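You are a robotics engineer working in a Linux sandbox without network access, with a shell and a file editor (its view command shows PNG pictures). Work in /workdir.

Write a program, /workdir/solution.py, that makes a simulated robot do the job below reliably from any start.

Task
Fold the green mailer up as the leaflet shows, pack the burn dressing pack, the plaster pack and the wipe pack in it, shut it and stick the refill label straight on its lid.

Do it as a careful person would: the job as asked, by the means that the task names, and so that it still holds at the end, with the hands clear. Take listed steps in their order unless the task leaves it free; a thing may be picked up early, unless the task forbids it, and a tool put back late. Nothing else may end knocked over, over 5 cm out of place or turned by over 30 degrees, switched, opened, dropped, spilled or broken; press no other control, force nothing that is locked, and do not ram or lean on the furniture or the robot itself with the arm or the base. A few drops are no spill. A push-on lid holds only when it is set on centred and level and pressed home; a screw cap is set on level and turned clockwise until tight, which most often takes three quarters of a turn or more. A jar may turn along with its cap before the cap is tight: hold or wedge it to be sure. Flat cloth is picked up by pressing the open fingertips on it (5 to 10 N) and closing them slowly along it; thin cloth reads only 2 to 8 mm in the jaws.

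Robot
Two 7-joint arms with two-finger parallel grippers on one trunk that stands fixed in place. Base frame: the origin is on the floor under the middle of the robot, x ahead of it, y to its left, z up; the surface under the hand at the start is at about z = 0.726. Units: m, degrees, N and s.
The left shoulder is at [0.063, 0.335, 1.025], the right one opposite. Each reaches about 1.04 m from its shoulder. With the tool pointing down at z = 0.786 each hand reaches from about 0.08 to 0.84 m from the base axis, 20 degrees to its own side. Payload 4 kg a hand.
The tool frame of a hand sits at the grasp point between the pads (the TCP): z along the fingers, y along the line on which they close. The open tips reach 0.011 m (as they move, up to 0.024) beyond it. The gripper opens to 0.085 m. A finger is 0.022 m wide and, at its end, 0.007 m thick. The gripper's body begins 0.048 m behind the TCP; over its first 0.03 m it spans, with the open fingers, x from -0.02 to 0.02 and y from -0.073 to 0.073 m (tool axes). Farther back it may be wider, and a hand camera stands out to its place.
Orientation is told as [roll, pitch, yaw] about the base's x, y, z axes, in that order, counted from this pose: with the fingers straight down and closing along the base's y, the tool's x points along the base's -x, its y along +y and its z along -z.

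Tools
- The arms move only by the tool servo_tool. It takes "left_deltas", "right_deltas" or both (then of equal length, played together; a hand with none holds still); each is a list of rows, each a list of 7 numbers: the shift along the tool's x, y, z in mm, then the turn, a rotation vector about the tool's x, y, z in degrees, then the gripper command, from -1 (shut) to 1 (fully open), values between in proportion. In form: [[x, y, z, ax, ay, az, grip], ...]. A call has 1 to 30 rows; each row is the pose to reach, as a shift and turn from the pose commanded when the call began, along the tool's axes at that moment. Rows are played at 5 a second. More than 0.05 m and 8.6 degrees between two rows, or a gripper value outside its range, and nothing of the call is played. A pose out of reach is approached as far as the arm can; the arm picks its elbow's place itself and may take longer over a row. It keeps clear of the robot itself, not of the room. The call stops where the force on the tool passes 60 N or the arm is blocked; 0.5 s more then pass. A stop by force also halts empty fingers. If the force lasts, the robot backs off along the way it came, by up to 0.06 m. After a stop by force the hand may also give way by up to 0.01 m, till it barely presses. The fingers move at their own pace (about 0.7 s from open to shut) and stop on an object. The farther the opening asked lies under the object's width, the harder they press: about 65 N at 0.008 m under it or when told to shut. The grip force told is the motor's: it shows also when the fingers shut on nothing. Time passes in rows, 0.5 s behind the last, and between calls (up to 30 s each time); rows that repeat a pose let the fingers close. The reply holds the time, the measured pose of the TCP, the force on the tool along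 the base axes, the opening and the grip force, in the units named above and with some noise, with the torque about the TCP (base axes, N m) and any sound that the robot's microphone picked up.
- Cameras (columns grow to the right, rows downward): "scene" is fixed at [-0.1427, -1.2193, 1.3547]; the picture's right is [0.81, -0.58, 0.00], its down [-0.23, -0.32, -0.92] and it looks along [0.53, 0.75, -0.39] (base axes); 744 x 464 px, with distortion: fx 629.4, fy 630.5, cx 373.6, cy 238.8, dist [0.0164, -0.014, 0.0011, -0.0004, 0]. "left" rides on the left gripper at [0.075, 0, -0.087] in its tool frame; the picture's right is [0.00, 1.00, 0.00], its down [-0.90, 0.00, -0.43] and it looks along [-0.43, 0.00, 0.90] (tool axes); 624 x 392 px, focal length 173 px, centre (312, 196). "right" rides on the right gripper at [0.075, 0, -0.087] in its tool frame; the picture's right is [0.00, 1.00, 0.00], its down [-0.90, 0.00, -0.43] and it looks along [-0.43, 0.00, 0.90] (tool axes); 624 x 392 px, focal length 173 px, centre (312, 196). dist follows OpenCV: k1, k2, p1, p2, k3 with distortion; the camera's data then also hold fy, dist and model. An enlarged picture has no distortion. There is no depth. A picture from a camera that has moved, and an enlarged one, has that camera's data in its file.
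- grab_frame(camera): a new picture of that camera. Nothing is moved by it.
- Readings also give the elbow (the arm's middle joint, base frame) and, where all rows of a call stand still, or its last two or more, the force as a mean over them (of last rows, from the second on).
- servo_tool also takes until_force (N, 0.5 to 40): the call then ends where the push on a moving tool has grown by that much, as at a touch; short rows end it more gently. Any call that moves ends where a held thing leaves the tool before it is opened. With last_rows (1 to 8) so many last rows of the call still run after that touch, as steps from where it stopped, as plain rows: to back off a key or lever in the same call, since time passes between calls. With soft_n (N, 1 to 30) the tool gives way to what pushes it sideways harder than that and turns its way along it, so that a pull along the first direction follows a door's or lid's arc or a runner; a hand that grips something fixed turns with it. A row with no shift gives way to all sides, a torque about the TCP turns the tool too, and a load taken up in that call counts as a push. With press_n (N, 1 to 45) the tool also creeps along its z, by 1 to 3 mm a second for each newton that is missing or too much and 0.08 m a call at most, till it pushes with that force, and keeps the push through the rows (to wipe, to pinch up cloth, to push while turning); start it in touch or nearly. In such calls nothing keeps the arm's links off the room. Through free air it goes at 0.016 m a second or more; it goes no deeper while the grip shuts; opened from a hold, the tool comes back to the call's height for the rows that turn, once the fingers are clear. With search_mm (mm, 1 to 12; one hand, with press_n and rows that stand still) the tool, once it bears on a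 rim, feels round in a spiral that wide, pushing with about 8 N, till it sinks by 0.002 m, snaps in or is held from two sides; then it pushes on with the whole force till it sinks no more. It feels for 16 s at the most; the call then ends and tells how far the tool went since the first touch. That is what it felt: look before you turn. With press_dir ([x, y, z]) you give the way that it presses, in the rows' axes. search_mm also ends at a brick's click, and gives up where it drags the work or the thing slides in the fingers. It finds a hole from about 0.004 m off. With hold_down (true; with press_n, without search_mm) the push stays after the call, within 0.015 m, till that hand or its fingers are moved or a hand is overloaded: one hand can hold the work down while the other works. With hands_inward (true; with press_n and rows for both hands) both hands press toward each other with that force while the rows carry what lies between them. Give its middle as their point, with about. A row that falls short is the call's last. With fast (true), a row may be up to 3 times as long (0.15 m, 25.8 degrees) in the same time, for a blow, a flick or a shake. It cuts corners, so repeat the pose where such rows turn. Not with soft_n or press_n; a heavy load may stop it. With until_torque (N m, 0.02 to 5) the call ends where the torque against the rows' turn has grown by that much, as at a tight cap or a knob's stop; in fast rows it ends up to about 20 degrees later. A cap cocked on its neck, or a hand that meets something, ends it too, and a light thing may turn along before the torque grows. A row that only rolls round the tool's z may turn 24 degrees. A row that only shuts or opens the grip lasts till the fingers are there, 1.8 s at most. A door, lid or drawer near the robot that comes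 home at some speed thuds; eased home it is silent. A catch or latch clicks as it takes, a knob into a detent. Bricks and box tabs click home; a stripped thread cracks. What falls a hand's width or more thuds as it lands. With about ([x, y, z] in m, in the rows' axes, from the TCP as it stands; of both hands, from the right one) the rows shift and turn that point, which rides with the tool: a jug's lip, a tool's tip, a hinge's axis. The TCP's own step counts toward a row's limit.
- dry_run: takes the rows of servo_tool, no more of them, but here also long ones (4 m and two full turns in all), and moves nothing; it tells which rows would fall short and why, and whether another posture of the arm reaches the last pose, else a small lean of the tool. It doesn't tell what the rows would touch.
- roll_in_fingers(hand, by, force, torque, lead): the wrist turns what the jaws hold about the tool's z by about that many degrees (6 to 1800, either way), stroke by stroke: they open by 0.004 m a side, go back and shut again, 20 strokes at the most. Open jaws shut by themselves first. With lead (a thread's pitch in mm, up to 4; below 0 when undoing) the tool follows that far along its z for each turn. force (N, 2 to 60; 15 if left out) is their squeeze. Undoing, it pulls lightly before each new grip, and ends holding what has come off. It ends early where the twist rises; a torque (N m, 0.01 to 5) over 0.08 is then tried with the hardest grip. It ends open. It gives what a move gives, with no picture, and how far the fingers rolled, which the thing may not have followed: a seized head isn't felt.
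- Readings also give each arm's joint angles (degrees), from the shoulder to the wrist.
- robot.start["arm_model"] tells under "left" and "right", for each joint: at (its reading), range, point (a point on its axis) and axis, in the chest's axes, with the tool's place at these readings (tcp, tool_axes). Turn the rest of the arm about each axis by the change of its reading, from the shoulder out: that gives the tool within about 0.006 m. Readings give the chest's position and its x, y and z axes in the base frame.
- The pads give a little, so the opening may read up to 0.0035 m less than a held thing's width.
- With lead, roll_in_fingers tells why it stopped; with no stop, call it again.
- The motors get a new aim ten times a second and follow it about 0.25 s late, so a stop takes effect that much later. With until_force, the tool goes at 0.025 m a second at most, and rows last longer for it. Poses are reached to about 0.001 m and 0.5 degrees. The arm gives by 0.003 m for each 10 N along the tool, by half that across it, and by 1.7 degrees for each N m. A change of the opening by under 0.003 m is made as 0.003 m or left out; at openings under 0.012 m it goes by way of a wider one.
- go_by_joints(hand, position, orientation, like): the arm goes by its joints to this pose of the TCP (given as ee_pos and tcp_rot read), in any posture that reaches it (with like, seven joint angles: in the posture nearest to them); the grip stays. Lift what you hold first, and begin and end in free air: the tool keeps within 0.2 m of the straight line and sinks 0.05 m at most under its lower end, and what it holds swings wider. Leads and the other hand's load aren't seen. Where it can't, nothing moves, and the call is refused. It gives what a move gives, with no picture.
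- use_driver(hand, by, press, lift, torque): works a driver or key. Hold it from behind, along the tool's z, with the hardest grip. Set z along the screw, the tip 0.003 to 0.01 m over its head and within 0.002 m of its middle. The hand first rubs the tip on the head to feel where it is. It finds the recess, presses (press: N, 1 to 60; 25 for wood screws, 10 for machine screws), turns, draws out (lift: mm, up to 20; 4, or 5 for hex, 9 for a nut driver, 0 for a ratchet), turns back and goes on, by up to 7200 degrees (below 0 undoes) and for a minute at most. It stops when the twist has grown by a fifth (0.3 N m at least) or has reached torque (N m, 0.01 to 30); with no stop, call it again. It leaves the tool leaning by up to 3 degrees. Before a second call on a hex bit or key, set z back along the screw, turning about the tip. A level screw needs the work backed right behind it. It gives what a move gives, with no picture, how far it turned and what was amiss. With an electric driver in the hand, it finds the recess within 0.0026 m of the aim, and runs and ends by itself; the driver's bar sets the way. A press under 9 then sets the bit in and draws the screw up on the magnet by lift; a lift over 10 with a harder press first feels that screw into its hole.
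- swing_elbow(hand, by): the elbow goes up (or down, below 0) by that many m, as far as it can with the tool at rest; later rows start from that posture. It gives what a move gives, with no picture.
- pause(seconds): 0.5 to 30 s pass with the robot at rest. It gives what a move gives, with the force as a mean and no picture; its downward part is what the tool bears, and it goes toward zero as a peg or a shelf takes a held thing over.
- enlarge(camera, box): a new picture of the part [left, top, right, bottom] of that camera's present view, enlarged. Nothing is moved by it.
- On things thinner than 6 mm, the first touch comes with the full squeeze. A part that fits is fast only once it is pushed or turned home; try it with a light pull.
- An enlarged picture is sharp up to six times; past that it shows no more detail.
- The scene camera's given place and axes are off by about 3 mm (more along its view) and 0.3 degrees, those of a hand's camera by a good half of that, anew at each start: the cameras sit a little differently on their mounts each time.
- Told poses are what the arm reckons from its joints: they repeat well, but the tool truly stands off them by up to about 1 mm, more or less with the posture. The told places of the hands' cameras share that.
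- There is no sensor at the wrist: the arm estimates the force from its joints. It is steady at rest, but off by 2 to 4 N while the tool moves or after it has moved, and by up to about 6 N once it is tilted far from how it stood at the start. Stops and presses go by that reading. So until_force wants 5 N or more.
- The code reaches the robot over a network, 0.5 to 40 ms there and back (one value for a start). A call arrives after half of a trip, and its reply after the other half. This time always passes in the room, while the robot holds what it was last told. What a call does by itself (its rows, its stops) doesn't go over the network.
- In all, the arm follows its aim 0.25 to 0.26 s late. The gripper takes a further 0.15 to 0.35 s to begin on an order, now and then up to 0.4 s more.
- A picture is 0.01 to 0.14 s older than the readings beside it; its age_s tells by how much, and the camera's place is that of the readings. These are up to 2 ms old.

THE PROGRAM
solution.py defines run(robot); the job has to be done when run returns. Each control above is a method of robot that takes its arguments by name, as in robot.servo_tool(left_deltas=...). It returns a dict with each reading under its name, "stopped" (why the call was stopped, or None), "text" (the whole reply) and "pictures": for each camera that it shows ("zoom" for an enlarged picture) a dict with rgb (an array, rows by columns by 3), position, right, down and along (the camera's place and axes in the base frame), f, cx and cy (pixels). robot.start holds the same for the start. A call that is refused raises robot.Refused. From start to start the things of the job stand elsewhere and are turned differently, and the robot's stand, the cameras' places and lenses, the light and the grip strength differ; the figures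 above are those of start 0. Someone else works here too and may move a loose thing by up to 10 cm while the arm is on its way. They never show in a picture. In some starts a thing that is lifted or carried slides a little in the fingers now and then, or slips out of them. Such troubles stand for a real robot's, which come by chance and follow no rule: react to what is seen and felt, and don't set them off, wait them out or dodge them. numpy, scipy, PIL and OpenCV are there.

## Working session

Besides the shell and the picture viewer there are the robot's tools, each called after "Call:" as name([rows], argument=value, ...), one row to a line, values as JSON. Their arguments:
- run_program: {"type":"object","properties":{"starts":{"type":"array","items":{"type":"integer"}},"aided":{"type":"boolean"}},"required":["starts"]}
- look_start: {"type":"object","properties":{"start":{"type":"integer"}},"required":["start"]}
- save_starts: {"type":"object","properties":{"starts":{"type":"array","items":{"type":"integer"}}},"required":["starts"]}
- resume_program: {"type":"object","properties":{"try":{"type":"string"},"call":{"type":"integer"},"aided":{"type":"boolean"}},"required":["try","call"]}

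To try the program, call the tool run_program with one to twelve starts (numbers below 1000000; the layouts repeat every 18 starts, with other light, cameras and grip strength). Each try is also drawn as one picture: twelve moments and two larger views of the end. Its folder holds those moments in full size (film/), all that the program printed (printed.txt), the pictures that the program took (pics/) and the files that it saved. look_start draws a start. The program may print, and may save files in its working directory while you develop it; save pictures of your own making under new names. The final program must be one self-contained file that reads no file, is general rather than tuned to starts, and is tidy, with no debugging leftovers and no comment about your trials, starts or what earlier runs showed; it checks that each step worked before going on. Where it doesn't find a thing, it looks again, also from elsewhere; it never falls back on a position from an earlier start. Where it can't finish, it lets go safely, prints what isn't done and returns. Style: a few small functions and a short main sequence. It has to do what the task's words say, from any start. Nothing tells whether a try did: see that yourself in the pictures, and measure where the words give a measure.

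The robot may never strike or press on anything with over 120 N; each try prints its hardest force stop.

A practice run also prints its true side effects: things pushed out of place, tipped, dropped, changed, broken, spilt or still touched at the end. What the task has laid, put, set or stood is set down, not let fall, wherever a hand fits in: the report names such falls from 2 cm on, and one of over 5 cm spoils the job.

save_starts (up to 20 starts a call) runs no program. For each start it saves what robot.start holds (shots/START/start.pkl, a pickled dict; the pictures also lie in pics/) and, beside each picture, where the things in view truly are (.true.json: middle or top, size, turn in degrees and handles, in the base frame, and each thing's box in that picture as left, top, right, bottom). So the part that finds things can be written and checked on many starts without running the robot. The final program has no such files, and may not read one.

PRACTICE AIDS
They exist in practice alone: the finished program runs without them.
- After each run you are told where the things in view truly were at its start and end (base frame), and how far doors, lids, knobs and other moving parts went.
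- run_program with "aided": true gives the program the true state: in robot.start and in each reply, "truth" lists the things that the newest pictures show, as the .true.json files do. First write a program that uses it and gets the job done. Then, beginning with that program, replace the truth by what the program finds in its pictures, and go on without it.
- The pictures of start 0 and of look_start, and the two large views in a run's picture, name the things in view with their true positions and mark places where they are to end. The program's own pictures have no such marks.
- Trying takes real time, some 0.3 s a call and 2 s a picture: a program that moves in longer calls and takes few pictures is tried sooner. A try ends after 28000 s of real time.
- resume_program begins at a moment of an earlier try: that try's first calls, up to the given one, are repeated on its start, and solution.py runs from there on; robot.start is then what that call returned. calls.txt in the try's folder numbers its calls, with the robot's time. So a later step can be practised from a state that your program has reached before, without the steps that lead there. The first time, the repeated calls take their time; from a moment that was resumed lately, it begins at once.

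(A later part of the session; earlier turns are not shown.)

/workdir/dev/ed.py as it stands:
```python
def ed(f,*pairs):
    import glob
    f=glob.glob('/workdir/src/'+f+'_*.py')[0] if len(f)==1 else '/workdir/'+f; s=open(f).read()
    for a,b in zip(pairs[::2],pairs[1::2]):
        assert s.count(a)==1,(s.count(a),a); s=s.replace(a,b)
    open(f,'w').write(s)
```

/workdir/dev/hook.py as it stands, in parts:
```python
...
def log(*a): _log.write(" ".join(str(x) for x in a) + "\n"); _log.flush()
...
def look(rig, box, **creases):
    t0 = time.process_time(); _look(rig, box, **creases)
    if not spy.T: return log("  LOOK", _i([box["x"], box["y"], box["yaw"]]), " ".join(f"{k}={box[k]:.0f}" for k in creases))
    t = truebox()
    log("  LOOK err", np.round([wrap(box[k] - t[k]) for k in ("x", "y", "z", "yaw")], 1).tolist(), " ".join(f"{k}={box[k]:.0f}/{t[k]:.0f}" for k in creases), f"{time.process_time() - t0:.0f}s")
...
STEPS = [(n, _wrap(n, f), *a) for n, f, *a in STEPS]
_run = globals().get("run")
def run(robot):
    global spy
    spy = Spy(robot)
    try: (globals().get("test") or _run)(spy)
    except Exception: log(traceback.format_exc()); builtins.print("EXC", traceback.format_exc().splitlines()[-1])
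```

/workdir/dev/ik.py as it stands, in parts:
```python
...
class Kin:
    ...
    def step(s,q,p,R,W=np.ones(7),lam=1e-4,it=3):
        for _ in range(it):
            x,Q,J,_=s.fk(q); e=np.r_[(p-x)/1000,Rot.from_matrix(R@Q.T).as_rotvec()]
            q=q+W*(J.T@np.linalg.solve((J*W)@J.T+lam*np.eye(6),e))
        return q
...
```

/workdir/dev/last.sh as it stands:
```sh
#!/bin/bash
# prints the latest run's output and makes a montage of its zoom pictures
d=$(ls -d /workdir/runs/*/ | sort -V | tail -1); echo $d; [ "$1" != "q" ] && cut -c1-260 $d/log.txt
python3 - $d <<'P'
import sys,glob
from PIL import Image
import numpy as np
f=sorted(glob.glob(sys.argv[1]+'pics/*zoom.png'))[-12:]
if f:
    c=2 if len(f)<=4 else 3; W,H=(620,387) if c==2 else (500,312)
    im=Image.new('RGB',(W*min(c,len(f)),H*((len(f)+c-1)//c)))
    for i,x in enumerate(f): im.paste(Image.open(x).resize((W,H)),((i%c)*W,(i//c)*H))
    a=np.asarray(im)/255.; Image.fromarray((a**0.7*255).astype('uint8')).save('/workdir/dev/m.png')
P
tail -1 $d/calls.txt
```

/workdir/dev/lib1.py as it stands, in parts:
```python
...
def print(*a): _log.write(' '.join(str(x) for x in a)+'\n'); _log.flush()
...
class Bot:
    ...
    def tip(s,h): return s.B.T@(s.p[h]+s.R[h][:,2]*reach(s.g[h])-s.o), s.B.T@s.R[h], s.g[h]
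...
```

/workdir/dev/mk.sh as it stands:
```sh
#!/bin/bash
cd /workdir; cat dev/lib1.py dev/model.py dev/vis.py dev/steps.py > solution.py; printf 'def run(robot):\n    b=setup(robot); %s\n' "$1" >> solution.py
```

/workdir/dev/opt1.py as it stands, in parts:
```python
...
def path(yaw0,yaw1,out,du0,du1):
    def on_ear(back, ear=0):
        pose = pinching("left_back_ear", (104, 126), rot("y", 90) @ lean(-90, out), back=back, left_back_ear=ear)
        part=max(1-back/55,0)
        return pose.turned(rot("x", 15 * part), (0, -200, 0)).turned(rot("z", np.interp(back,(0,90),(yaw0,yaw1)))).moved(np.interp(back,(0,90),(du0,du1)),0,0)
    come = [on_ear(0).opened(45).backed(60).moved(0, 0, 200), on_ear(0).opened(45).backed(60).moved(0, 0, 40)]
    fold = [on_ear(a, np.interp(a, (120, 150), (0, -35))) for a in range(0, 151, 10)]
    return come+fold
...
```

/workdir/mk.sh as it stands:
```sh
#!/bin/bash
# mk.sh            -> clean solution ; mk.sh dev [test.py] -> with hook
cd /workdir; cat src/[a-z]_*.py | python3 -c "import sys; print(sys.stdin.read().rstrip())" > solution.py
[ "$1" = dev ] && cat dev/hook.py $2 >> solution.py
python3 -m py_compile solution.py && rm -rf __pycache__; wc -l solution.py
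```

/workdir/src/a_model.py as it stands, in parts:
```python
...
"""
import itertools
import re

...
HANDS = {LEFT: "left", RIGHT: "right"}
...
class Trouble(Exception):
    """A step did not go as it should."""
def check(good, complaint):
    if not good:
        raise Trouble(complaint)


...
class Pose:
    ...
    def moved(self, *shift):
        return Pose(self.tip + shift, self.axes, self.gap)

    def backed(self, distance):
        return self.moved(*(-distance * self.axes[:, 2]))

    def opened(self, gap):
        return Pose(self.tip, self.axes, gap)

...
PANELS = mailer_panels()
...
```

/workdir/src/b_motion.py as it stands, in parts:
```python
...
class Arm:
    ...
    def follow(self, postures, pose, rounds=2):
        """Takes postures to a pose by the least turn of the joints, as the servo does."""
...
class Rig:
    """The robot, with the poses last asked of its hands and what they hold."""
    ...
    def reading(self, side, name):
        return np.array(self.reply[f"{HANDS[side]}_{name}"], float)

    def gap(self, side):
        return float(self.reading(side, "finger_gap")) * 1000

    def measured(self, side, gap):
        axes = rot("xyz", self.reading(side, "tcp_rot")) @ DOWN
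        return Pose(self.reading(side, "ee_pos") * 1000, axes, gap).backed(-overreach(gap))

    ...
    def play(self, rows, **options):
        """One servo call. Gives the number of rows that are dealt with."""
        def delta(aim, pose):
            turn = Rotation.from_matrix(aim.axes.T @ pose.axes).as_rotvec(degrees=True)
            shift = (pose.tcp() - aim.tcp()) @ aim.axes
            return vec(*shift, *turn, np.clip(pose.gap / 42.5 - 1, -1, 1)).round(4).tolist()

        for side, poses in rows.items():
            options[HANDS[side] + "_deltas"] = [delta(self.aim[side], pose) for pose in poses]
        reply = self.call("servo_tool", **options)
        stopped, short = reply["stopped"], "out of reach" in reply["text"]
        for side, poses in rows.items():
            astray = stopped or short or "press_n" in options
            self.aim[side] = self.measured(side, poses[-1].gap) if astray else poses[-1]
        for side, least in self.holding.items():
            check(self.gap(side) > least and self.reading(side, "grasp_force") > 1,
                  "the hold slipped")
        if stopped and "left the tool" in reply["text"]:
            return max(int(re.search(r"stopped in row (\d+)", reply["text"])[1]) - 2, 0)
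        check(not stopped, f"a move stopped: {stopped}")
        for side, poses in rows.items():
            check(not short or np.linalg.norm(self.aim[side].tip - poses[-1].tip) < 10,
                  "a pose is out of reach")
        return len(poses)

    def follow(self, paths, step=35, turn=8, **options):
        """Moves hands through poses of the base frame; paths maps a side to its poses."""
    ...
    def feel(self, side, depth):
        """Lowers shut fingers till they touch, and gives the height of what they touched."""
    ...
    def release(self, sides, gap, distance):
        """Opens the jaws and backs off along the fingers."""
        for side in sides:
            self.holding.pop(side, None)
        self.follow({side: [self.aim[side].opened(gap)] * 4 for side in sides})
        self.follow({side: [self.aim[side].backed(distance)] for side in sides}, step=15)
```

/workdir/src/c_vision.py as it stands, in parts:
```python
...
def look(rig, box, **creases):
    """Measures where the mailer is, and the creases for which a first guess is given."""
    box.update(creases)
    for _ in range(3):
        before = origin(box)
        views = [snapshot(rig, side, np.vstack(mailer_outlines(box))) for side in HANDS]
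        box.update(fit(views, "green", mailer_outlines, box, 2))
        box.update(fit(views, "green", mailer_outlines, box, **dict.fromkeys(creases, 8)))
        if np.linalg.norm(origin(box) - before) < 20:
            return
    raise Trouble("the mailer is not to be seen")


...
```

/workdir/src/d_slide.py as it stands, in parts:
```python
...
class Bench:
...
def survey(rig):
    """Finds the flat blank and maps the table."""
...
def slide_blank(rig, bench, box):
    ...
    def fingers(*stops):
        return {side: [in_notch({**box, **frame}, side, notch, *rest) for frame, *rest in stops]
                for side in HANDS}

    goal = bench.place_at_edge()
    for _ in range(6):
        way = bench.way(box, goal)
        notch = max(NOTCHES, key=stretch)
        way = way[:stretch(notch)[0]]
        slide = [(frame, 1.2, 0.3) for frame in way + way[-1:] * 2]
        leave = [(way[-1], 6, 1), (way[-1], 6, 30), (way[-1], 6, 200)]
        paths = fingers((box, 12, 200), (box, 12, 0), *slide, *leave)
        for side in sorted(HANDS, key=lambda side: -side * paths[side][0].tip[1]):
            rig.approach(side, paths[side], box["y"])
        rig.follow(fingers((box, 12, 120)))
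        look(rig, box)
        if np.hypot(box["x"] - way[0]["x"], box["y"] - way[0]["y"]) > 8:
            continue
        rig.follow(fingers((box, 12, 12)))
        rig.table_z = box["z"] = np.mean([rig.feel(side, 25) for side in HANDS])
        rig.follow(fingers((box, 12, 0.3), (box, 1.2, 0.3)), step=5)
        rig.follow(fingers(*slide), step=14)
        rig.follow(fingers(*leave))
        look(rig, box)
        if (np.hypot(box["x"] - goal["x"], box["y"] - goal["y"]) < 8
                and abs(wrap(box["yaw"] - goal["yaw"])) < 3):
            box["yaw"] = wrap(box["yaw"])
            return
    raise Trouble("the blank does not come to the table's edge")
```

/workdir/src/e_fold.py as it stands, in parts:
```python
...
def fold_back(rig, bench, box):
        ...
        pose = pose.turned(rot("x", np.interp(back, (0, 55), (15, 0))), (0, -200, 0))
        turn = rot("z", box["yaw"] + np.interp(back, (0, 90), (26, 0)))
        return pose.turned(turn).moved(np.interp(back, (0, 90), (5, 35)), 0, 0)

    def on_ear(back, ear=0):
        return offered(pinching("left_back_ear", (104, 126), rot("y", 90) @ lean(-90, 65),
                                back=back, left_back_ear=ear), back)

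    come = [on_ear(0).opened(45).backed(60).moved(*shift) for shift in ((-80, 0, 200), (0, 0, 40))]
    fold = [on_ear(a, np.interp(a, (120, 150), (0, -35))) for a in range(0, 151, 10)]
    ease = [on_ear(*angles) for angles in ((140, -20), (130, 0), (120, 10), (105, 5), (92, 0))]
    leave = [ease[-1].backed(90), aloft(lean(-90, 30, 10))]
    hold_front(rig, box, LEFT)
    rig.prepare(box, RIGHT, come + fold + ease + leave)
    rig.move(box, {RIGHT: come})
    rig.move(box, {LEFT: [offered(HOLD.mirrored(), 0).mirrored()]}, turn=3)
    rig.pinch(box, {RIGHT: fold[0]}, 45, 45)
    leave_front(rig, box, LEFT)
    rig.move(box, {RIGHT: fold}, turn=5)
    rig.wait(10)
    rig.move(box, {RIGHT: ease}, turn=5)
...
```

Call:
run_program(starts=[12], aided=true)

```text
start 12: the program ran to its end; ended at 156 s after 73 calls; force stops 0; side effects: refill front is still touched; picture: runs/046_start12/film.png
truly, at the start (base frame, m): green mailer middle [0.617, 0.078, 0.726], turned -88.0 degrees; burn dressing pack middle [0.692, -0.373, 0.737], turned 144.0 degrees; green mailer inside top [0.621, 0.078, 0.728], turned -88.0 degrees; plaster pack middle [0.741, -0.306, 0.737], turned 142.0 degrees; wipe pack middle [0.642, -0.442, 0.737], turned 146.0 degrees; refill label middle [0.638, 0.397, 0.8], turned -102.0 degrees; green mailer right inner wall middle [0.624, -0.13, 0.726], turned to 0.0 degrees (shut 90.0, open 0.0); green mailer right front ear middle [0.527, -0.047, 0.726], turned to -0.0 degrees (shut 90.0, open 0.0); green mailer right wall top middle [0.623, -0.092, 0.726], turned to 0.0 degrees (shut 90.0, open 0.0); green mailer left front ear middle [0.519, 0.198, 0.726], turned to -0.0 degrees (shut 90.0, open 0.0); green mailer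 front wall middle [0.522, 0.075, 0.726], turned to 0.0 degrees (shut 90.0, open 0.0); green mailer right outer wall middle [0.621, -0.055, 0.726], turned to 0.0 degrees (shut 90.0, open 0.0); refill tray middle [0.692, -0.373, 0.732], turned 144.0 degrees; green mailer left outer wall middle [0.613, 0.211, 0.726], turned to 0.0 degrees (shut 90.0, open 0.0); green mailer left wall top middle [0.612, 0.249, 0.726], turned to 0.0 degrees (shut 90.0, open 0.0); green mailer left inner wall middle [0.611, 0.286, 0.726], turned to 0.0 degrees (shut 90.0, open 0.0)
truly, at the end (base frame, m): green mailer middle [0.567, 0.008, 0.73], turned -115.0 degrees; burn dressing pack middle [0.692, -0.373, 0.737], turned 144.0 degrees; green mailer inside top [0.571, 0.007, 0.731], turned -115.0 degrees; plaster pack middle [0.741, -0.307, 0.737], turned 142.0 degrees; wipe pack middle [0.642, -0.442, 0.737], turned 146.0 degrees; refill label middle [0.638, 0.397, 0.8], turned -102.0 degrees; green mailer front wall middle [0.507, 0.036, 0.766], turned to 81.3 degrees (shut 90.0, open 0.0); green mailer left front ear middle [0.558, 0.147, 0.764], turned to -1.1 degrees (shut 90.0, open 0.0); green mailer right back ear middle [0.601, -0.143, 0.728], turned to 1.2 degrees (shut 90.0, open 0.0); green mailer right wall top middle [0.495, -0.147, 0.731], turned to 1.0 degrees (shut 90.0, open 0.0); green mailer right lid wing middle [0.693, -0.174, 0.728], turned to 1.3 degrees (shut 90.0, open 0.0); green mailer right outer wall middle [0.511, -0.112, 0.73], turned to 0.1 degrees (shut 90.0, open 0.0); green mailer left outer wall middle [0.623, 0.129, 0.729], turned to -0.6 degrees (shut 90.0, open 0.0); green mailer right inner wall middle [0.48, -0.181, 0.732], turned to 1.0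 degrees (shut 90.0, open 0.0); green mailer left wall top middle [0.639, 0.163, 0.729], turned to 0.6 degrees (shut 90.0, open 0.0); green mailer right front ear middle [0.456, -0.075, 0.765], turned to -1.2 degrees (shut 90.0, open 0.0)
truly, parts that move: green mailer right inner wall turns from 90 (shut) to 0 (open) degrees: 0 at the start, 0 to 1 on the way, 1 at the end; green mailer right front ear turns from 90 (shut) to 0 (open) degrees: -0 at the start, -2.4 to 0.1 on the way, -1.2 at the end; green mailer right wall top turns from 90 (shut) to 0 (open) degrees: 0 at the start, 0 to 1 on the way, 1 at the end; green mailer left front ear turns from 90 (shut) to 0 (open) degrees: -0 at the start, -2.4 to -0 on the way, -1.1 at the end; green mailer front wall turns from 90 (shut) to 0 (open) degrees: 0 at the start, 0 to 135.6 on the way, 81.3 at the end; green mailer right outer wall turns from 90 (shut) to 0 (open) degrees: 0 at the start, 0 to 0.6 on the way, 0.1 at the end; green mailer left outer wall turns from 90 (shut) to 0 (open) degrees: 0 at the start, -0.6 to 0.6 on the way, -0.6 at the end; green mailer left wall top turns from 90 (shut) to 0 (open) degrees: 0 at the start, 0 to 0.6 on the way, 0.6 at the end
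EXC <run_path>.Trouble: the jaws missed the card
```

```bash
cd /workdir && dev/last.sh | sed -n '/== fold the front/,$p' | grep -v '^  File\|^    ' 
```

```text
== fold the front wall after call 48
49 prepare/approach:333 t81 R[-20,-230,309]F[1,-1,1]g0.0/57 q[-32,48,-101,89,-123,-95,115] box[533,2,-2,0] 
50 prepare/approach:333 t84 L[-19,231,309]F[-1,0,-1]g0.0/37 q[-17,13,-18,96,-19,59,103] box[533,2,-2,0] 
51 f/fold_front:711 t88 R[-155,-30,-26]F[2,-1,1]g0.0/56 box[533,2,-2,0] 
52 f/fold_front:712 t91 L[50,50,8]F[-2,0,0]g0.0/37 box[533,2,-2,0] 
53 f/fold_front:713 t93 L[51,50,7]F[-12,6,36]g0.0/61 box[533,2,-2,0] 
54 f/fold_front:715 t99 R[-40,-18,47]F[0,-1,4]g0.0/57 box[544,-5,4,0] F=125 lbe=1 lfe=-1 low=1 row=1
55 f/fold_front:715 t100 R[-32,-19,40]F[-1,1,7]g0.0/61 box[544,-5,4,0] F=135 lfe=-2 rfe=-2 row=0
56 f/fold_front:716 t111 box[544,-5,4,0] F=136
57 f/fold_front:717 t114 R[-128,-11,54]F[2,0,2]g0.0/56 box[544,-5,4,0] F=80 lfe=-1 rfe=-1
58 f/fold_front:718 t117 L[-6,236,288]F[-1,0,0]g0.0/37 R[-53,-220,309]F[3,0,2]g0.0/57 box[543,-4,4,0] low=0
  LOOK err [1.8, -1.9, -0.5, -0.1] front=82/80 0s
== fold the back wall after call 62
63 prepare/approach:333 t118 L[-19,228,309]F[-1,0,0]g0.0/38 q[0,8,1,101,-23,56,100] box[543,-4,4,0] 
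64 fold_back/hold_front:681 t121 L[-60,83,110]F[-2,0,0]g60.0/0 box[543,-4,4,0] 
65 hold_front/pinch:342 t122 L[-70,63,76]F[-2,1,0]g60.0/0 box[543,-4,4,0] 
66 hold_front/pinch:343 t124 L[-70,43,41]F[0,1,0]g60.0/0 box[543,-4,4,0] 
67 hold_front/pinch:344 t126 L[-63,42,41]F[-2,0,1]g2.8/65 box[546,-3,4,0] F=90
68 prepare/approach:333 t146 R[-47,-212,299]F[2,0,4]g0.0/57 q[-28,43,-4,94,119,-94,-135] box[546,-3,4,0] 
69 f/fold_back:740 t148 R[32,-212,139]F[2,1,2]g45.3/0 box[546,-3,4,0] 
70 f/fold_back:741 t151 L[-71,42,80]F[-1,1,0]g3.2/65 box[567,9,-25,2] F=81 liw=1 low=-1 lwt=1 rbe=1 riw=1 rlw=1 rwt=1
71 fold_back/pinch:342 t152 R[111,-175,95]F[1,-2,3]g45.3/0 box[567,8,-25,2]  plaster[741,-307,737,142,0]
72 fold_back/pinch:343 t154 R[91,-136,85]F[2,-1,3]g45.3/0 box[567,8,-25,2] 
73 fold_back/pinch:344 t156 R[92,-136,84]F[1,-2,4]g0.0/42 box[567,8,-25,2] 
Traceback (most recent call last):
<run_path>.Trouble: the jaws missed the card

73 156.3 s servo_tool
```

```bash
cd /workdir && dev/last.sh | sed -n '1,/== fold the front/p' | cut -c1-170; grep -n "LOOK\|==" runs/045*/log.txt
```

```text
/workdir/runs/046_start12/
1 overview/approach:333 t9 L[-92,145,351]F[-1,0,-1]g85.1/0 q[11,12,-6,88,6,66,-19] box[617,78,2,0] 
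2 overview/jaws:309 t11 L[-89,145,338]F[-1,0,-1]g0.0/37 box[617,78,2,0] 
4 overview/approach:333 t20 R[-107,-295,351]F[2,0,3]g85.1/0 q[-7,14,-30,87,13,68,-25] box[617,78,2,0] 
5 overview/jaws:309 t23 R[-104,-295,338]F[2,0,3]g0.0/57 box[617,78,2,0] 
== slide the blank to the table's edge after call 6
7 slide_blank/approach:333 t30 L[83,177,195]F[1,0,0]g0.0/37 q[-1,52,-23,46,18,84,85] box[617,78,2,0] 
8 slide_blank/approach:333 t35 R[-80,-173,195]F[2,-2,2]g0.0/57 q[1,44,-49,75,33,76,68] box[617,78,2,0] 
9 f/slide_blank:650 t36 L[84,177,114]F[-1,0,0]g0.0/37 R[-80,-173,114]F[2,1,1]g0.0/57 box[617,78,2,0] 
  LOOK err [1.2, 0.1, -4.8, -0.3]  0s
14 f/slide_blank:654 t38 L[82,175,7]F[-1,0,0]g0.0/37 R[-82,-174,7]F[1,0,2]g0.0/57 box[617,78,2,0] 
15 slide_blank/feel:314 t40 L[82,175,-1]F[-2,1,0]g0.0/37 box[617,78,2,0]  >> stopped in row 8 (left hand): the force on the tool changed by as much as was asked; the comm
16 slide_blank/feel:314 t42 R[-82,-174,0]F[2,-2,1]g0.0/56 box[617,78,2,0]  >> stopped in row 8 (right hand): the force on the tool changed by as much as was asked; the co
17 f/slide_blank:656 t44 L[71,164,0]F[0,2,-1]g0.0/37 R[-71,-165,-1]F[1,-1,0]g0.0/57 box[617,79,2,0] 
18 f/slide_blank:657 t49 L[40,131,2]F[2,2,7]g0.0/61 R[-134,-182,0]F[1,0,0]g0.0/56 box[579,30,4,0] 
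19 f/slide_blank:658 t51 L[43,135,199]F[-1,-1,0]g0.0/37 R[-139,-187,199]F[2,-2,1]g0.0/56 box[579,30,4,0] 
  LOOK err [0.2, -0.6, -0.2, -0.1]  0s
28 slide_blank/approach:333 t53 L[81,174,199]F[-1,-1,0]g0.0/37 q[1,47,-24,57,18,79,83] box[579,30,4,0] 
29 slide_blank/approach:333 t54 R[-81,-175,199]F[2,1,2]g0.0/57 q[-8,38,-50,86,30,70,68] box[579,30,4,0] 
30 f/slide_blank:650 t56 L[81,175,119]F[-1,0,0]g0.0/37 R[-82,-175,119]F[1,-2,2]g0.0/57 box[579,30,4,0] 
  LOOK err [0.2, -0.6, -0.2, -0.1]  0s
35 f/slide_blank:654 t57 L[82,174,11]F[0,0,0]g0.0/37 R[-82,-175,11]F[0,0,1]g0.0/57 box[579,30,4,0] 
36 slide_blank/feel:314 t60 L[81,174,-1]F[0,1,2]g0.0/37 box[579,30,4,0]  >> stopped in row 10 (left hand): the force on the tool changed by as much as was asked; the comm
37 slide_blank/feel:314 t62 R[-81,-176,-1]F[0,-2,2]g0.0/56 box[579,30,4,0]  >> stopped in row 9 (right hand): the force on the tool changed by as much as was asked; the c
38 f/slide_blank:656 t63 L[71,164,-1]F[0,3,0]g0.0/37 R[-71,-165,-1]F[2,-2,2]g0.0/57 box[579,30,4,0] 
39 f/slide_blank:657 t67 L[70,165,-1]F[0,2,-1]g0.0/37 R[-70,-165,0]F[1,-3,1]g0.0/57 box[533,2,-2,0] 
40 f/slide_blank:658 t69 L[74,169,199]F[0,2,0]g0.0/37 R[-74,-170,200]F[2,-1,0]g0.0/56 box[533,2,-2,0] 
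  LOOK err [0.5, 0.0, -0.5, -0.1]  0s
== fold the front wall after call 48
5:== slide the blank to the table's edge after call 6
9:  LOOK err [2.0, 0.1, -4.5, -0.3]  0s
16:  LOOK err [-0.4, 1.0, -0.3, -0.5]  1s
17:== fold the front wall after call 27
28:  LOOK err [1.1, -1.5, -0.3, -0.2] front=82/81 0s
29:== fold the back wall after call 41
45:    log("==", name, "after call", spy.n); pickle.dump((name, spy.n, bench.__dict__, dict(box), rig.table_z), open("state.pkl", "ab")); return step(rig, bench, box, *a)
```

```bash
cd /workdir && python3 - <<'P'
import sys; sys.path.insert(0,'dev')
from ed import ed
ed('a','import itertools\n','import contextlib\nimport itertools\n')
ed('c','box, **dict.fromkeys(creases, 8)))','box, 6, **dict.fromkeys(creases, 32)))')
ed('d','slide = [(frame, 1.2, 0.3)','slide = [(frame, 1.2, -1)','(box, 12, 0.3), (box, 1.2, 0.3)','(box, 12, -1), (box, 1.2, -1)','fingers(*slide), step=14','fingers(*slide), step=9')
ed('e','''    come = [on_ear(0).opened(45).backed(60).moved(*shift) for shift in ((-80, 0, 200), (0, 0, 40))]
    fold = [on_ear(a, np.interp(a, (120, 150), (0, -35))) for a in range(0, 151, 10)]
''','''    fold = [on_ear(a, np.interp(a, (120, 150), (0, -35)))
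            for a in np.linspace(box.setdefault("back", 0), 150, 16)]
    come = [fold[0].opened(45).backed(60).moved(*shift) for shift in ((-80, 0, 200), (0, 0, 40))]
''')
ed('b','''        self.follow({side: [self.aim[side].backed(distance)] for side in sides}, step=15)
''','''        self.follow({side: [self.aim[side].backed(distance)] for side in sides}, step=15)

    def let_go(self):
        """Sets down whatever is held and lifts both hands clear of the work."""
        held, self.holding = [side for side in self.holding if self.holds(side)], {}
        for side in held:
            with contextlib.suppress(Trouble):
                self.feel(side, self.aim[side].tip[2] - self.table_z)
        for side in HANDS:
            if self.aim[side].tip[2] < self.table_z + 280:
                with contextlib.suppress(Trouble):
                    self.release([side], min(self.gap(side) + 20, 85) * (self.gap(side) > 0.2), 60)
                with contextlib.suppress(Trouble):
                    rise = self.table_z + 310 - self.aim[side].tip[2]
                    self.follow({side: [self.aim[side].moved(0, 0, rise)]}, step=20)
''','''        for side, least in self.holding.items():
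            check(self.gap(side) > least and self.reading(side, "grasp_force") > 1,
                  "the hold slipped")
''','''        check(all(map(self.holds, self.holding)), "the hold slipped")
''','''    def measured(self, side, gap):''','''    def holds(self, side):
        return self.gap(side) > self.holding[side] and self.reading(side, "grasp_force") > 1

    def measured(self, side, gap):''')
ed('z','''def run(robot):
    rig = Rig(robot)
    bench, box = survey(rig)
    for _, step, *arguments in STEPS:
        step(rig, bench, box, *arguments)''','''def attempt(rig, bench, box, name, step, *arguments):
    """Does a step. After a mishap it lets go, looks how things stand and begins the step again."""
    for number in range(5):
        try:
            if number:
                look(rig, box, **{crease: box[crease] for crease in PANELS if crease in box})
            return step(rig, bench, box, *arguments)
        except Trouble as trouble:
            print(f"Trying to {name}: {trouble}.")
            rig.let_go()
    raise Trouble("a step keeps failing")


def run(robot):
    rig, to_do = Rig(robot), list(STEPS)
    try:
        bench, box = survey(rig)
        while to_do:
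            attempt(rig, bench, box, *to_do[0])
            to_do.pop(0)
    except Trouble as trouble:
        print(f"Stopped, as {trouble}. Not done:", ", ".join(name for name, *_ in to_do))
''')
ed('dev/hook.py','''_run = globals()''','''def print(*a): log("!!", *a); builtins.print(*[str(x)[:110] for x in a])
_run = globals()''')
P
./mk.sh dev
```

```text
1177 solution.py
```

Call:
run_program(starts=[12], aided=true)

```text
start 12: the program ran to its end; ended at 821 s after 404 calls; force stops 0; side effects: refill lid is still touched; refill flap is still touched; picture: runs/047_start12/film.png
truly, at the start (base frame, m): green mailer middle [0.617, 0.078, 0.726], turned -88.0 degrees; burn dressing pack middle [0.692, -0.373, 0.737], turned 144.0 degrees; green mailer inside top [0.621, 0.078, 0.728], turned -88.0 degrees; plaster pack middle [0.741, -0.306, 0.737], turned 142.0 degrees; wipe pack middle [0.642, -0.442, 0.737], turned 146.0 degrees; refill label middle [0.638, 0.397, 0.8], turned -102.0 degrees; green mailer right inner wall middle [0.624, -0.13, 0.726], turned to 0.0 degrees (shut 90.0, open 0.0); green mailer right front ear middle [0.527, -0.047, 0.726], turned to -0.0 degrees (shut 90.0, open 0.0); green mailer right wall top middle [0.623, -0.092, 0.726], turned to 0.0 degrees (shut 90.0, open 0.0); green mailer left front ear middle [0.519, 0.198, 0.726], turned to -0.0 degrees (shut 90.0, open 0.0); green mailer front wall middle [0.522, 0.075, 0.726], turned to 0.0 degrees (shut 90.0, open 0.0); green mailer right outer wall middle [0.621, -0.055, 0.726], turned to 0.0 degrees (shut 90.0, open 0.0); refill tray middle [0.692, -0.373, 0.732], turned 144.0 degrees; green mailer left outer wall middle [0.613, 0.211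, 0.726], turned to 0.0 degrees (shut 90.0, open 0.0); green mailer left wall top middle [0.612, 0.249, 0.726], turned to 0.0 degrees (shut 90.0, open 0.0); green mailer left inner wall middle [0.611, 0.286, 0.726], turned to 0.0 degrees (shut 90.0, open 0.0)
truly, at the end (base frame, m): green mailer middle [0.68, -0.152, 0.871], turned -75.0 degrees; burn dressing pack middle [0.661, -0.139, 0.871], turned -163.0 degrees; green mailer inside top [0.683, -0.151, 0.874], turned -75.0 degrees; plaster pack middle [0.649, -0.14, 0.883], turned -163.0 degrees; wipe pack middle [0.638, -0.141, 0.895], turned -163.0 degrees; refill label middle [0.638, 0.397, 0.8], turned -102.0 degrees; green mailer right lid wing middle [0.655, -0.245, 0.983], turned to 80.6 degrees (shut 90.0, open 0.0); green mailer tuck flap middle [0.571, -0.17, 1.025], turned to 51.0 degrees (shut 90.0, open 0.0); green mailer lid middle [0.647, -0.152, 0.997], turned to 21.9 degrees (shut 90.0, open 0.0); green mailer right wall top middle [0.668, -0.249, 0.936], turned to 88.5 degrees (shut 90.0, open 0.0); green mailer right outer wall middle [0.687, -0.25, 0.907], turned to 89.6 degrees (shut 90.0, open 0.0); green mailer back wall middle [0.712, -0.14, 0.933], turned to 90.0 degrees (shut 90.0, open 0.0); green mailer front wall middle [0.613, -0.17, 0.868], turned to 90.3 degrees (shut 90.0, open 0.0); green mailer left lid wing middle [0.609, -0.069, 0.97], turned to 81.3 degrees (shut 90.0, open 0.0); green mailer left wall top middle [0.62, -0.066, 0.923], turned to 81.5 degrees (shut 90.0, open 0.0); green mailer left inner wall middle [0.639, -0.067, 0.895], turned to 97.8 degrees (shut 90.0, open 0.0)
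truly, parts that move: green mailer right inner wall turns from 90 (shut) to 0 (open) degrees: 0 at the start, -52.2 to 106.7 on the way, 90.9 at the end; green mailer right front ear turns from 90 (shut) to 0 (open) degrees: -0 at the start, -2.7 to 172 on the way, 89.6 at the end; green mailer right wall top turns from 90 (shut) to 0 (open) degrees: 0 at the start, 0 to 145.5 on the way, 88.5 at the end; green mailer left front ear turns from 90 (shut) to 0 (open) degrees: -0 at the start, -2.7 to 171.9 on the way, 89.6 at the end; green mailer front wall turns from 90 (shut) to 0 (open) degrees: 0 at the start, 0 to 135.8 on the way, 90.3 at the end; green mailer right outer wall turns from 90 (shut) to 0 (open) degrees: 0 at the start, -0.9 to 90.5 on the way, 89.6 at the end; green mailer left outer wall turns from 90 (shut) to 0 (open) degrees: 0 at the start, -0.1 to 90.4 on the way, 89.6 at the end; green mailer left wall top turns from 90 (shut) to 0 (open) degrees: 0 at the start, 0 to 99.3 on the way, 81.5 at the end
Trying to roll the right wall in: the side wall's tabs are not home.
Trying to roll the left wall in: the side wall's tabs are not home.
Trying to pack the wipe pack: the hold slipped.
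Trying to shut the lid: the lid is not shut.
Trying to shut the lid: go_by_joints was refused: it found no way there; nothing moved.
Trying to shut the lid: go_by_joints was refused: it found no way there; nothing moved.
Trying to shut the lid: go_by_joints was refused: it found no way there; nothing moved.
Trying to shut the lid: go_by_joints was refused: it found no way there; nothing moved.
Stopped, as a step keeps failing. Not done: shut the lid
```

```bash
cd /workdir && dev/last.sh | sed -n '/== fold the front/,/== fold the left ears/p' | grep -v 'hold_front\|leave_front' | cut -c1-170
```

```text
== fold the front wall after call 28
29 prepare/approach:335 t65 R[-22,-230,309]F[2,0,2]g0.0/56 q[-32,48,-100,89,-123,-94,116] box[534,2,-1,0] 
30 prepare/approach:335 t68 L[-16,230,308]F[-1,1,0]g0.0/37 q[-18,13,-18,96,-20,59,103] box[534,2,-1,0] 
31 f/fold_front:727 t72 R[-155,-29,-26]F[2,1,1]g0.0/57 box[534,2,-1,0] 
32 f/fold_front:728 t75 L[52,51,7]F[-2,1,0]g0.0/37 box[534,2,-1,0] 
33 f/fold_front:729 t77 L[52,50,7]F[-14,8,36]g0.0/61 box[534,2,-1,0] 
34 f/fold_front:731 t83 R[-40,-19,48]F[-1,2,2]g0.0/57 box[544,-4,4,0] F=124 lbe=1 lfe=-1 low=1 row=1
35 f/fold_front:731 t85 R[-31,-20,40]F[-2,1,4]g0.0/61 box[544,-4,4,0] F=136 lfe=-2 low=0 rfe=-2 row=0
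36 f/fold_front:732 t95 box[545,-4,4,0] lfe=-3 rfe=-3
37 f/fold_front:733 t98 R[-128,-12,55]F[1,0,0]g0.0/57 box[545,-4,4,0] F=80 lfe=-1 rfe=-1
38 f/fold_front:734 t102 L[-6,236,288]F[-1,0,0]g0.0/36 R[-52,-220,309]F[1,1,2]g0.0/57 box[544,-4,4,0] 
  LOOK err [0.9, -0.8, -0.2, -0.2] front=82/80 0s
== fold the back wall after call 42
43 prepare/approach:335 t104 L[-18,229,309]F[-1,1,0]g0.0/36 q[0,9,0,100,-23,57,100] box[544,-4,4,0] 
48 prepare/approach:335 t126 R[-47,-212,299]F[0,0,3]g0.0/57 q[-28,43,-4,94,119,-94,-136] box[546,-2,4,0] 
49 f/fold_back:757 t128 R[32,-212,139]F[1,-1,2]g45.3/0 box[546,-2,4,0] 
50 f/fold_back:758 t131 L[-63,53,80]F[-1,1,1]g2.8/66 box[555,3,-26,15] F=86 liw=4 low=2 lwt=5
51 fold_back/pinch:344 t132 R[121,-163,96]F[0,-1,6]g45.3/0 box[555,3,-26,15] 
52 fold_back/pinch:345 t134 R[103,-124,85]F[2,0,3]g45.3/0 box[555,3,-26,15] 
53 fold_back/pinch:346 t136 R[103,-124,85]F[2,0,3]g2.8/65 box[555,4,-26,15] B=1 F=89 lwt=3
57 f/fold_back:761 t148 R[58,-128,43]F[2,0,3]g2.8/65 box[585,3,-4,1] B=100 F=79 rbe=-4 row=1
58 f/fold_back:761 t152 R[35,-122,42]F[3,-2,9]g3.2/65 box[577,-1,1,2] B=147 rbe=-34 row=0
59 f/fold_back:762 t163 box[577,-1,0,0] B=149 rbe=-35
60 f/fold_back:763 t167 R[63,-128,43]F[1,-2,4]g2.8/65 box[586,3,-4,0] B=92 rbe=-4 row=1 rwt=1
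61 fold_back/release:356 t168 R[64,-129,44]F[1,-1,3]g40.0/0 box[585,4,-4,0] B=88 rbe=-7 row=0
62 fold_back/release:357 t170 R[67,-179,67]F[1,1,0]g40.0/0 box[585,4,-4,0] 
63 f/fold_back:765 t172 R[-28,-242,309]F[2,-1,2]g0.0/57 box[585,4,-4,0] liw=1 llw=1
  LOOK err [0.6, 0.8, -0.2, 0.2] back=88/88 front=82/79 1s
== fold the right ears in after call 67
68 prepare/approach:335 t174 L[-20,230,309]F[-2,0,-1]g0.0/56 q[-9,21,-8,85,-21,64,106] box[585,4,-4,0] lbe=-15 lwt=1
73 fold_ears/carry:774 t182 L[-62,45,42]F[-2,0,0]g2.8/66 box[601,13,0,0] 
74 prepare/approach:335 t191 R[-21,-231,309]F[1,-1,0]g0.0/57 q[-20,27,-43,78,12,69,70] box[601,13,0,0] B=84
75 f/fold_ears:798 t193 R[-94,-140,106]F[1,1,3]g0.0/57 box[601,13,0,0] 
76 f/fold_ears:799 t200 R[-41,-54,37]F[3,-1,0]g0.0/57 box[600,12,-1,0] B=83 rfe=172
77 f/fold_ears:799 t206 R[59,-199,77]F[1,-1,1]g0.0/57 box[601,13,0,0] 
78 f/fold_ears:799 t213 R[20,-81,26]F[2,-1,2]g0.0/57 box[601,13,0,0] rbe=119 rfe=96
79 f/fold_ears:799 t219 R[17,-139,40]F[2,0,1]g0.0/57 box[601,13,0,0] rbe=89 rfe=77
80 f/fold_ears:799 t221 R[2,-181,83]F[2,0,2]g0.0/57 box[601,13,0,0] 
81 f/fold_ears:800 t224 R[-21,-231,309]F[2,0,2]g0.0/57 box[601,13,0,0] B=74
  LOOK err [-1.6, -1.0, -0.2, 0.4] front=86/81 back=73/74 right_front_ear=90/77 right_back_ear=93/89 1s
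== raise the right wall after call 88
89 prepare/approach:335 t230 L[-23,228,309]F[-1,1,1]g0.0/56 q[-8,19,-6,87,-22,62,103] box[601,13,0,0] 
94 prepare/approach:335 t241 R[-20,-232,309]F[1,0,2]g0.0/57 q[-31,26,-23,93,-42,61,26] box[601,14,0,0] 
95 f/raise_side:831 t243 R[-22,-257,137]F[2,0,2]g45.5/0 box[600,14,0,0] 
96 f/raise_side:832 t244 L[-63,51,73]F[-1,0,0]g2.8/65 box[600,18,0,12] F=85 lbe=-14 low=2 lwt=5
97 raise_side/pinch:344 t245 R[-20,-251,95]F[3,-1,1]g45.5/0 box[600,18,0,13] F=86
98 raise_side/pinch:345 t247 R[-12,-218,89]F[3,-1,3]g45.5/0 box[600,18,0,13] 
99 raise_side/pinch:346 t249 R[-12,-219,88]F[1,0,3]g2.8/64 box[601,19,0,12] F=90 lwt=2 row=-1 rwt=0
100 f/raise_side:834 t254 L[-64,43,41]F[-1,2,-1]g2.8/65 R[-13,-92,128]F[0,-5,8]g3.2/66 box[601,15,0,0] low=1 lwt=1 rbe=91 rfe=92 riw=1 row=90 rwt=4
101 f/raise_side:835 t258 box[600,15,0,0] rfe=94
102 f/raise_side:836 t260 R[-13,-168,108]F[3,-2,2]g2.8/66 box[600,15,1,0] rbe=89 row=57 rwt=1
103 raise_side/release:356 t262 R[-11,-165,106]F[0,0,1]g40.0/0 box[600,14,0,0] F=89 row=49
104 raise_side/release:357 t263 R[-26,-186,139]F[3,-1,2]g40.0/0 box[601,14,1,0] row=48
105 f/raise_side:838 t265 R[-24,-232,310]F[2,1,2]g0.0/57 box[601,14,1,0] low=0
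  LOOK err [-2.3, 1.4, -0.2, -0.6] front=86/81 back=73/74 right_outer=49/48 0s
== roll the right wall in after call 112
113 prepare/approach:335 t272 L[-20,231,309]F[0,0,0]g0.0/56 q[-9,19,-7,87,-21,62,103] box[601,14,1,0] 
118 prepare/approach:335 t287 R[-23,-229,310]F[2,1,3]g0.0/56 q[15,31,44,84,-60,89,131] box[599,15,1,0] 
119 roll_side/stand_back_wall:853 t290 R[152,-61,195]F[1,1,3]g0.0/57 box[599,15,1,0] B=75
120 roll_side/stand_back_wall:854 t293 R[73,-59,202]F[1,0,3]g0.0/56 box[599,14,1,0] B=90 lid=2
121 roll_side/stand_back_wall:855 t296 R[-23,-229,310]F[2,1,1]g0.0/56 box[599,15,1,0] B=87 lid=1
122 prepare/approach:335 t302 R[-23,-228,309]F[2,0,2]g0.0/57 q[-28,26,-20,93,-44,62,27] box[599,14,1,0] B=85
123 f/roll_side:876 t304 R[-14,-195,62]F[3,1,3]g64.4/0 box[599,14,1,0] B=84 riw=7 row=33 rwt=5
124 f/roll_side:877 t312 R[-11,-128,53]F[0,-36,35]g48.3/25 box[602,36,3,1] riw=33 row=43 rwt=36
125 f/roll_side:877 t316 R[-12,-157,17]F[8,-41,10]g9.9/23 box[604,41,2,1] rfe=92 riw=-52 row=10 rwt=145
126 f/roll_side:878 t319 R[-13,-148,23]F[7,-30,8]g24.8/18 box[605,41,2,1] rfe=96 riw=-48 row=15 rwt=146
127 f/roll_side:879 t323 R[-19,-229,310]F[3,0,2]g0.0/54 box[599,14,0,0] B=83
  LOOK err [13.7, -0.3, -0.2, 0.8] front=72/81 back=87/83 right_outer=35/15 right_top=154/85 right_inner=90/-20 0s
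!! Trying to roll the right wall in: the side wall's tabs are not home.
  LOOK err [12.9, -0.3, -0.2, 0.8] front=73/81 back=87/83 right_front_ear=17/96 right_back_ear=85/89 right_outer=39/15 right_top=-14/85 right_inner=234/-20 1s
== roll the right wall in after call 138
139 prepare/approach:335 t330 L[-10,230,309]F[-1,0,1]g0.0/57 q[-8,21,-7,85,-20,62,102] box[600,14,0,0] 
144 prepare/approach:335 t342 R[-22,-233,309]F[3,0,2]g0.0/53 q[-3,30,14,80,-49,80,123] box[614,17,1,0] 
145 roll_side/stand_back_wall:853 t345 R[104,-65,194]F[1,0,2]g0.0/54 box[614,17,1,0] B=82
146 roll_side/stand_back_wall:854 t349 R[74,-63,203]F[2,0,1]g0.0/54 box[614,17,1,0] B=89 lid=2
147 roll_side/stand_back_wall:855 t351 R[-23,-233,309]F[1,-1,2]g0.0/53 box[614,17,1,0] B=88 lid=1
148 prepare/approach:335 t357 R[-22,-233,310]F[3,0,0]g0.0/54 q[-30,28,-24,90,-41,61,24] box[614,17,1,0] 
149 f/roll_side:876 t360 R[-14,-200,62]F[2,1,2]g63.7/0 box[614,17,1,0] rbe=88 row=28 rwt=84
150 f/roll_side:877 t367 R[-12,-81,35]F[1,2,2]g45.5/1 box[613,17,1,0] B=86 rbe=89 rfe=89 riw=46 row=88 rwt=88
151 f/roll_side:877 t370 R[-13,-95,18]F[0,2,7]g9.2/13 box[614,16,1,0] rbe=90 rfe=90 riw=107 row=90 rwt=74
152 f/roll_side:878 t374 R[-11,-99,20]F[2,0,1]g21.6/0 box[613,18,1,0] B=88 riw=95 rwt=85 >> heard: click, click
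153 f/roll_side:879 t378 R[-21,-234,310]F[1,0,1]g0.0/54 box[613,18,1,0] 
  LOOK err [-5.9, -0.1, -0.2, -0.4] front=99/90 back=87/88 right_outer=89/90 right_top=183/85 right_inner=-50/95 1s
== fold the left ears in after call 160
```

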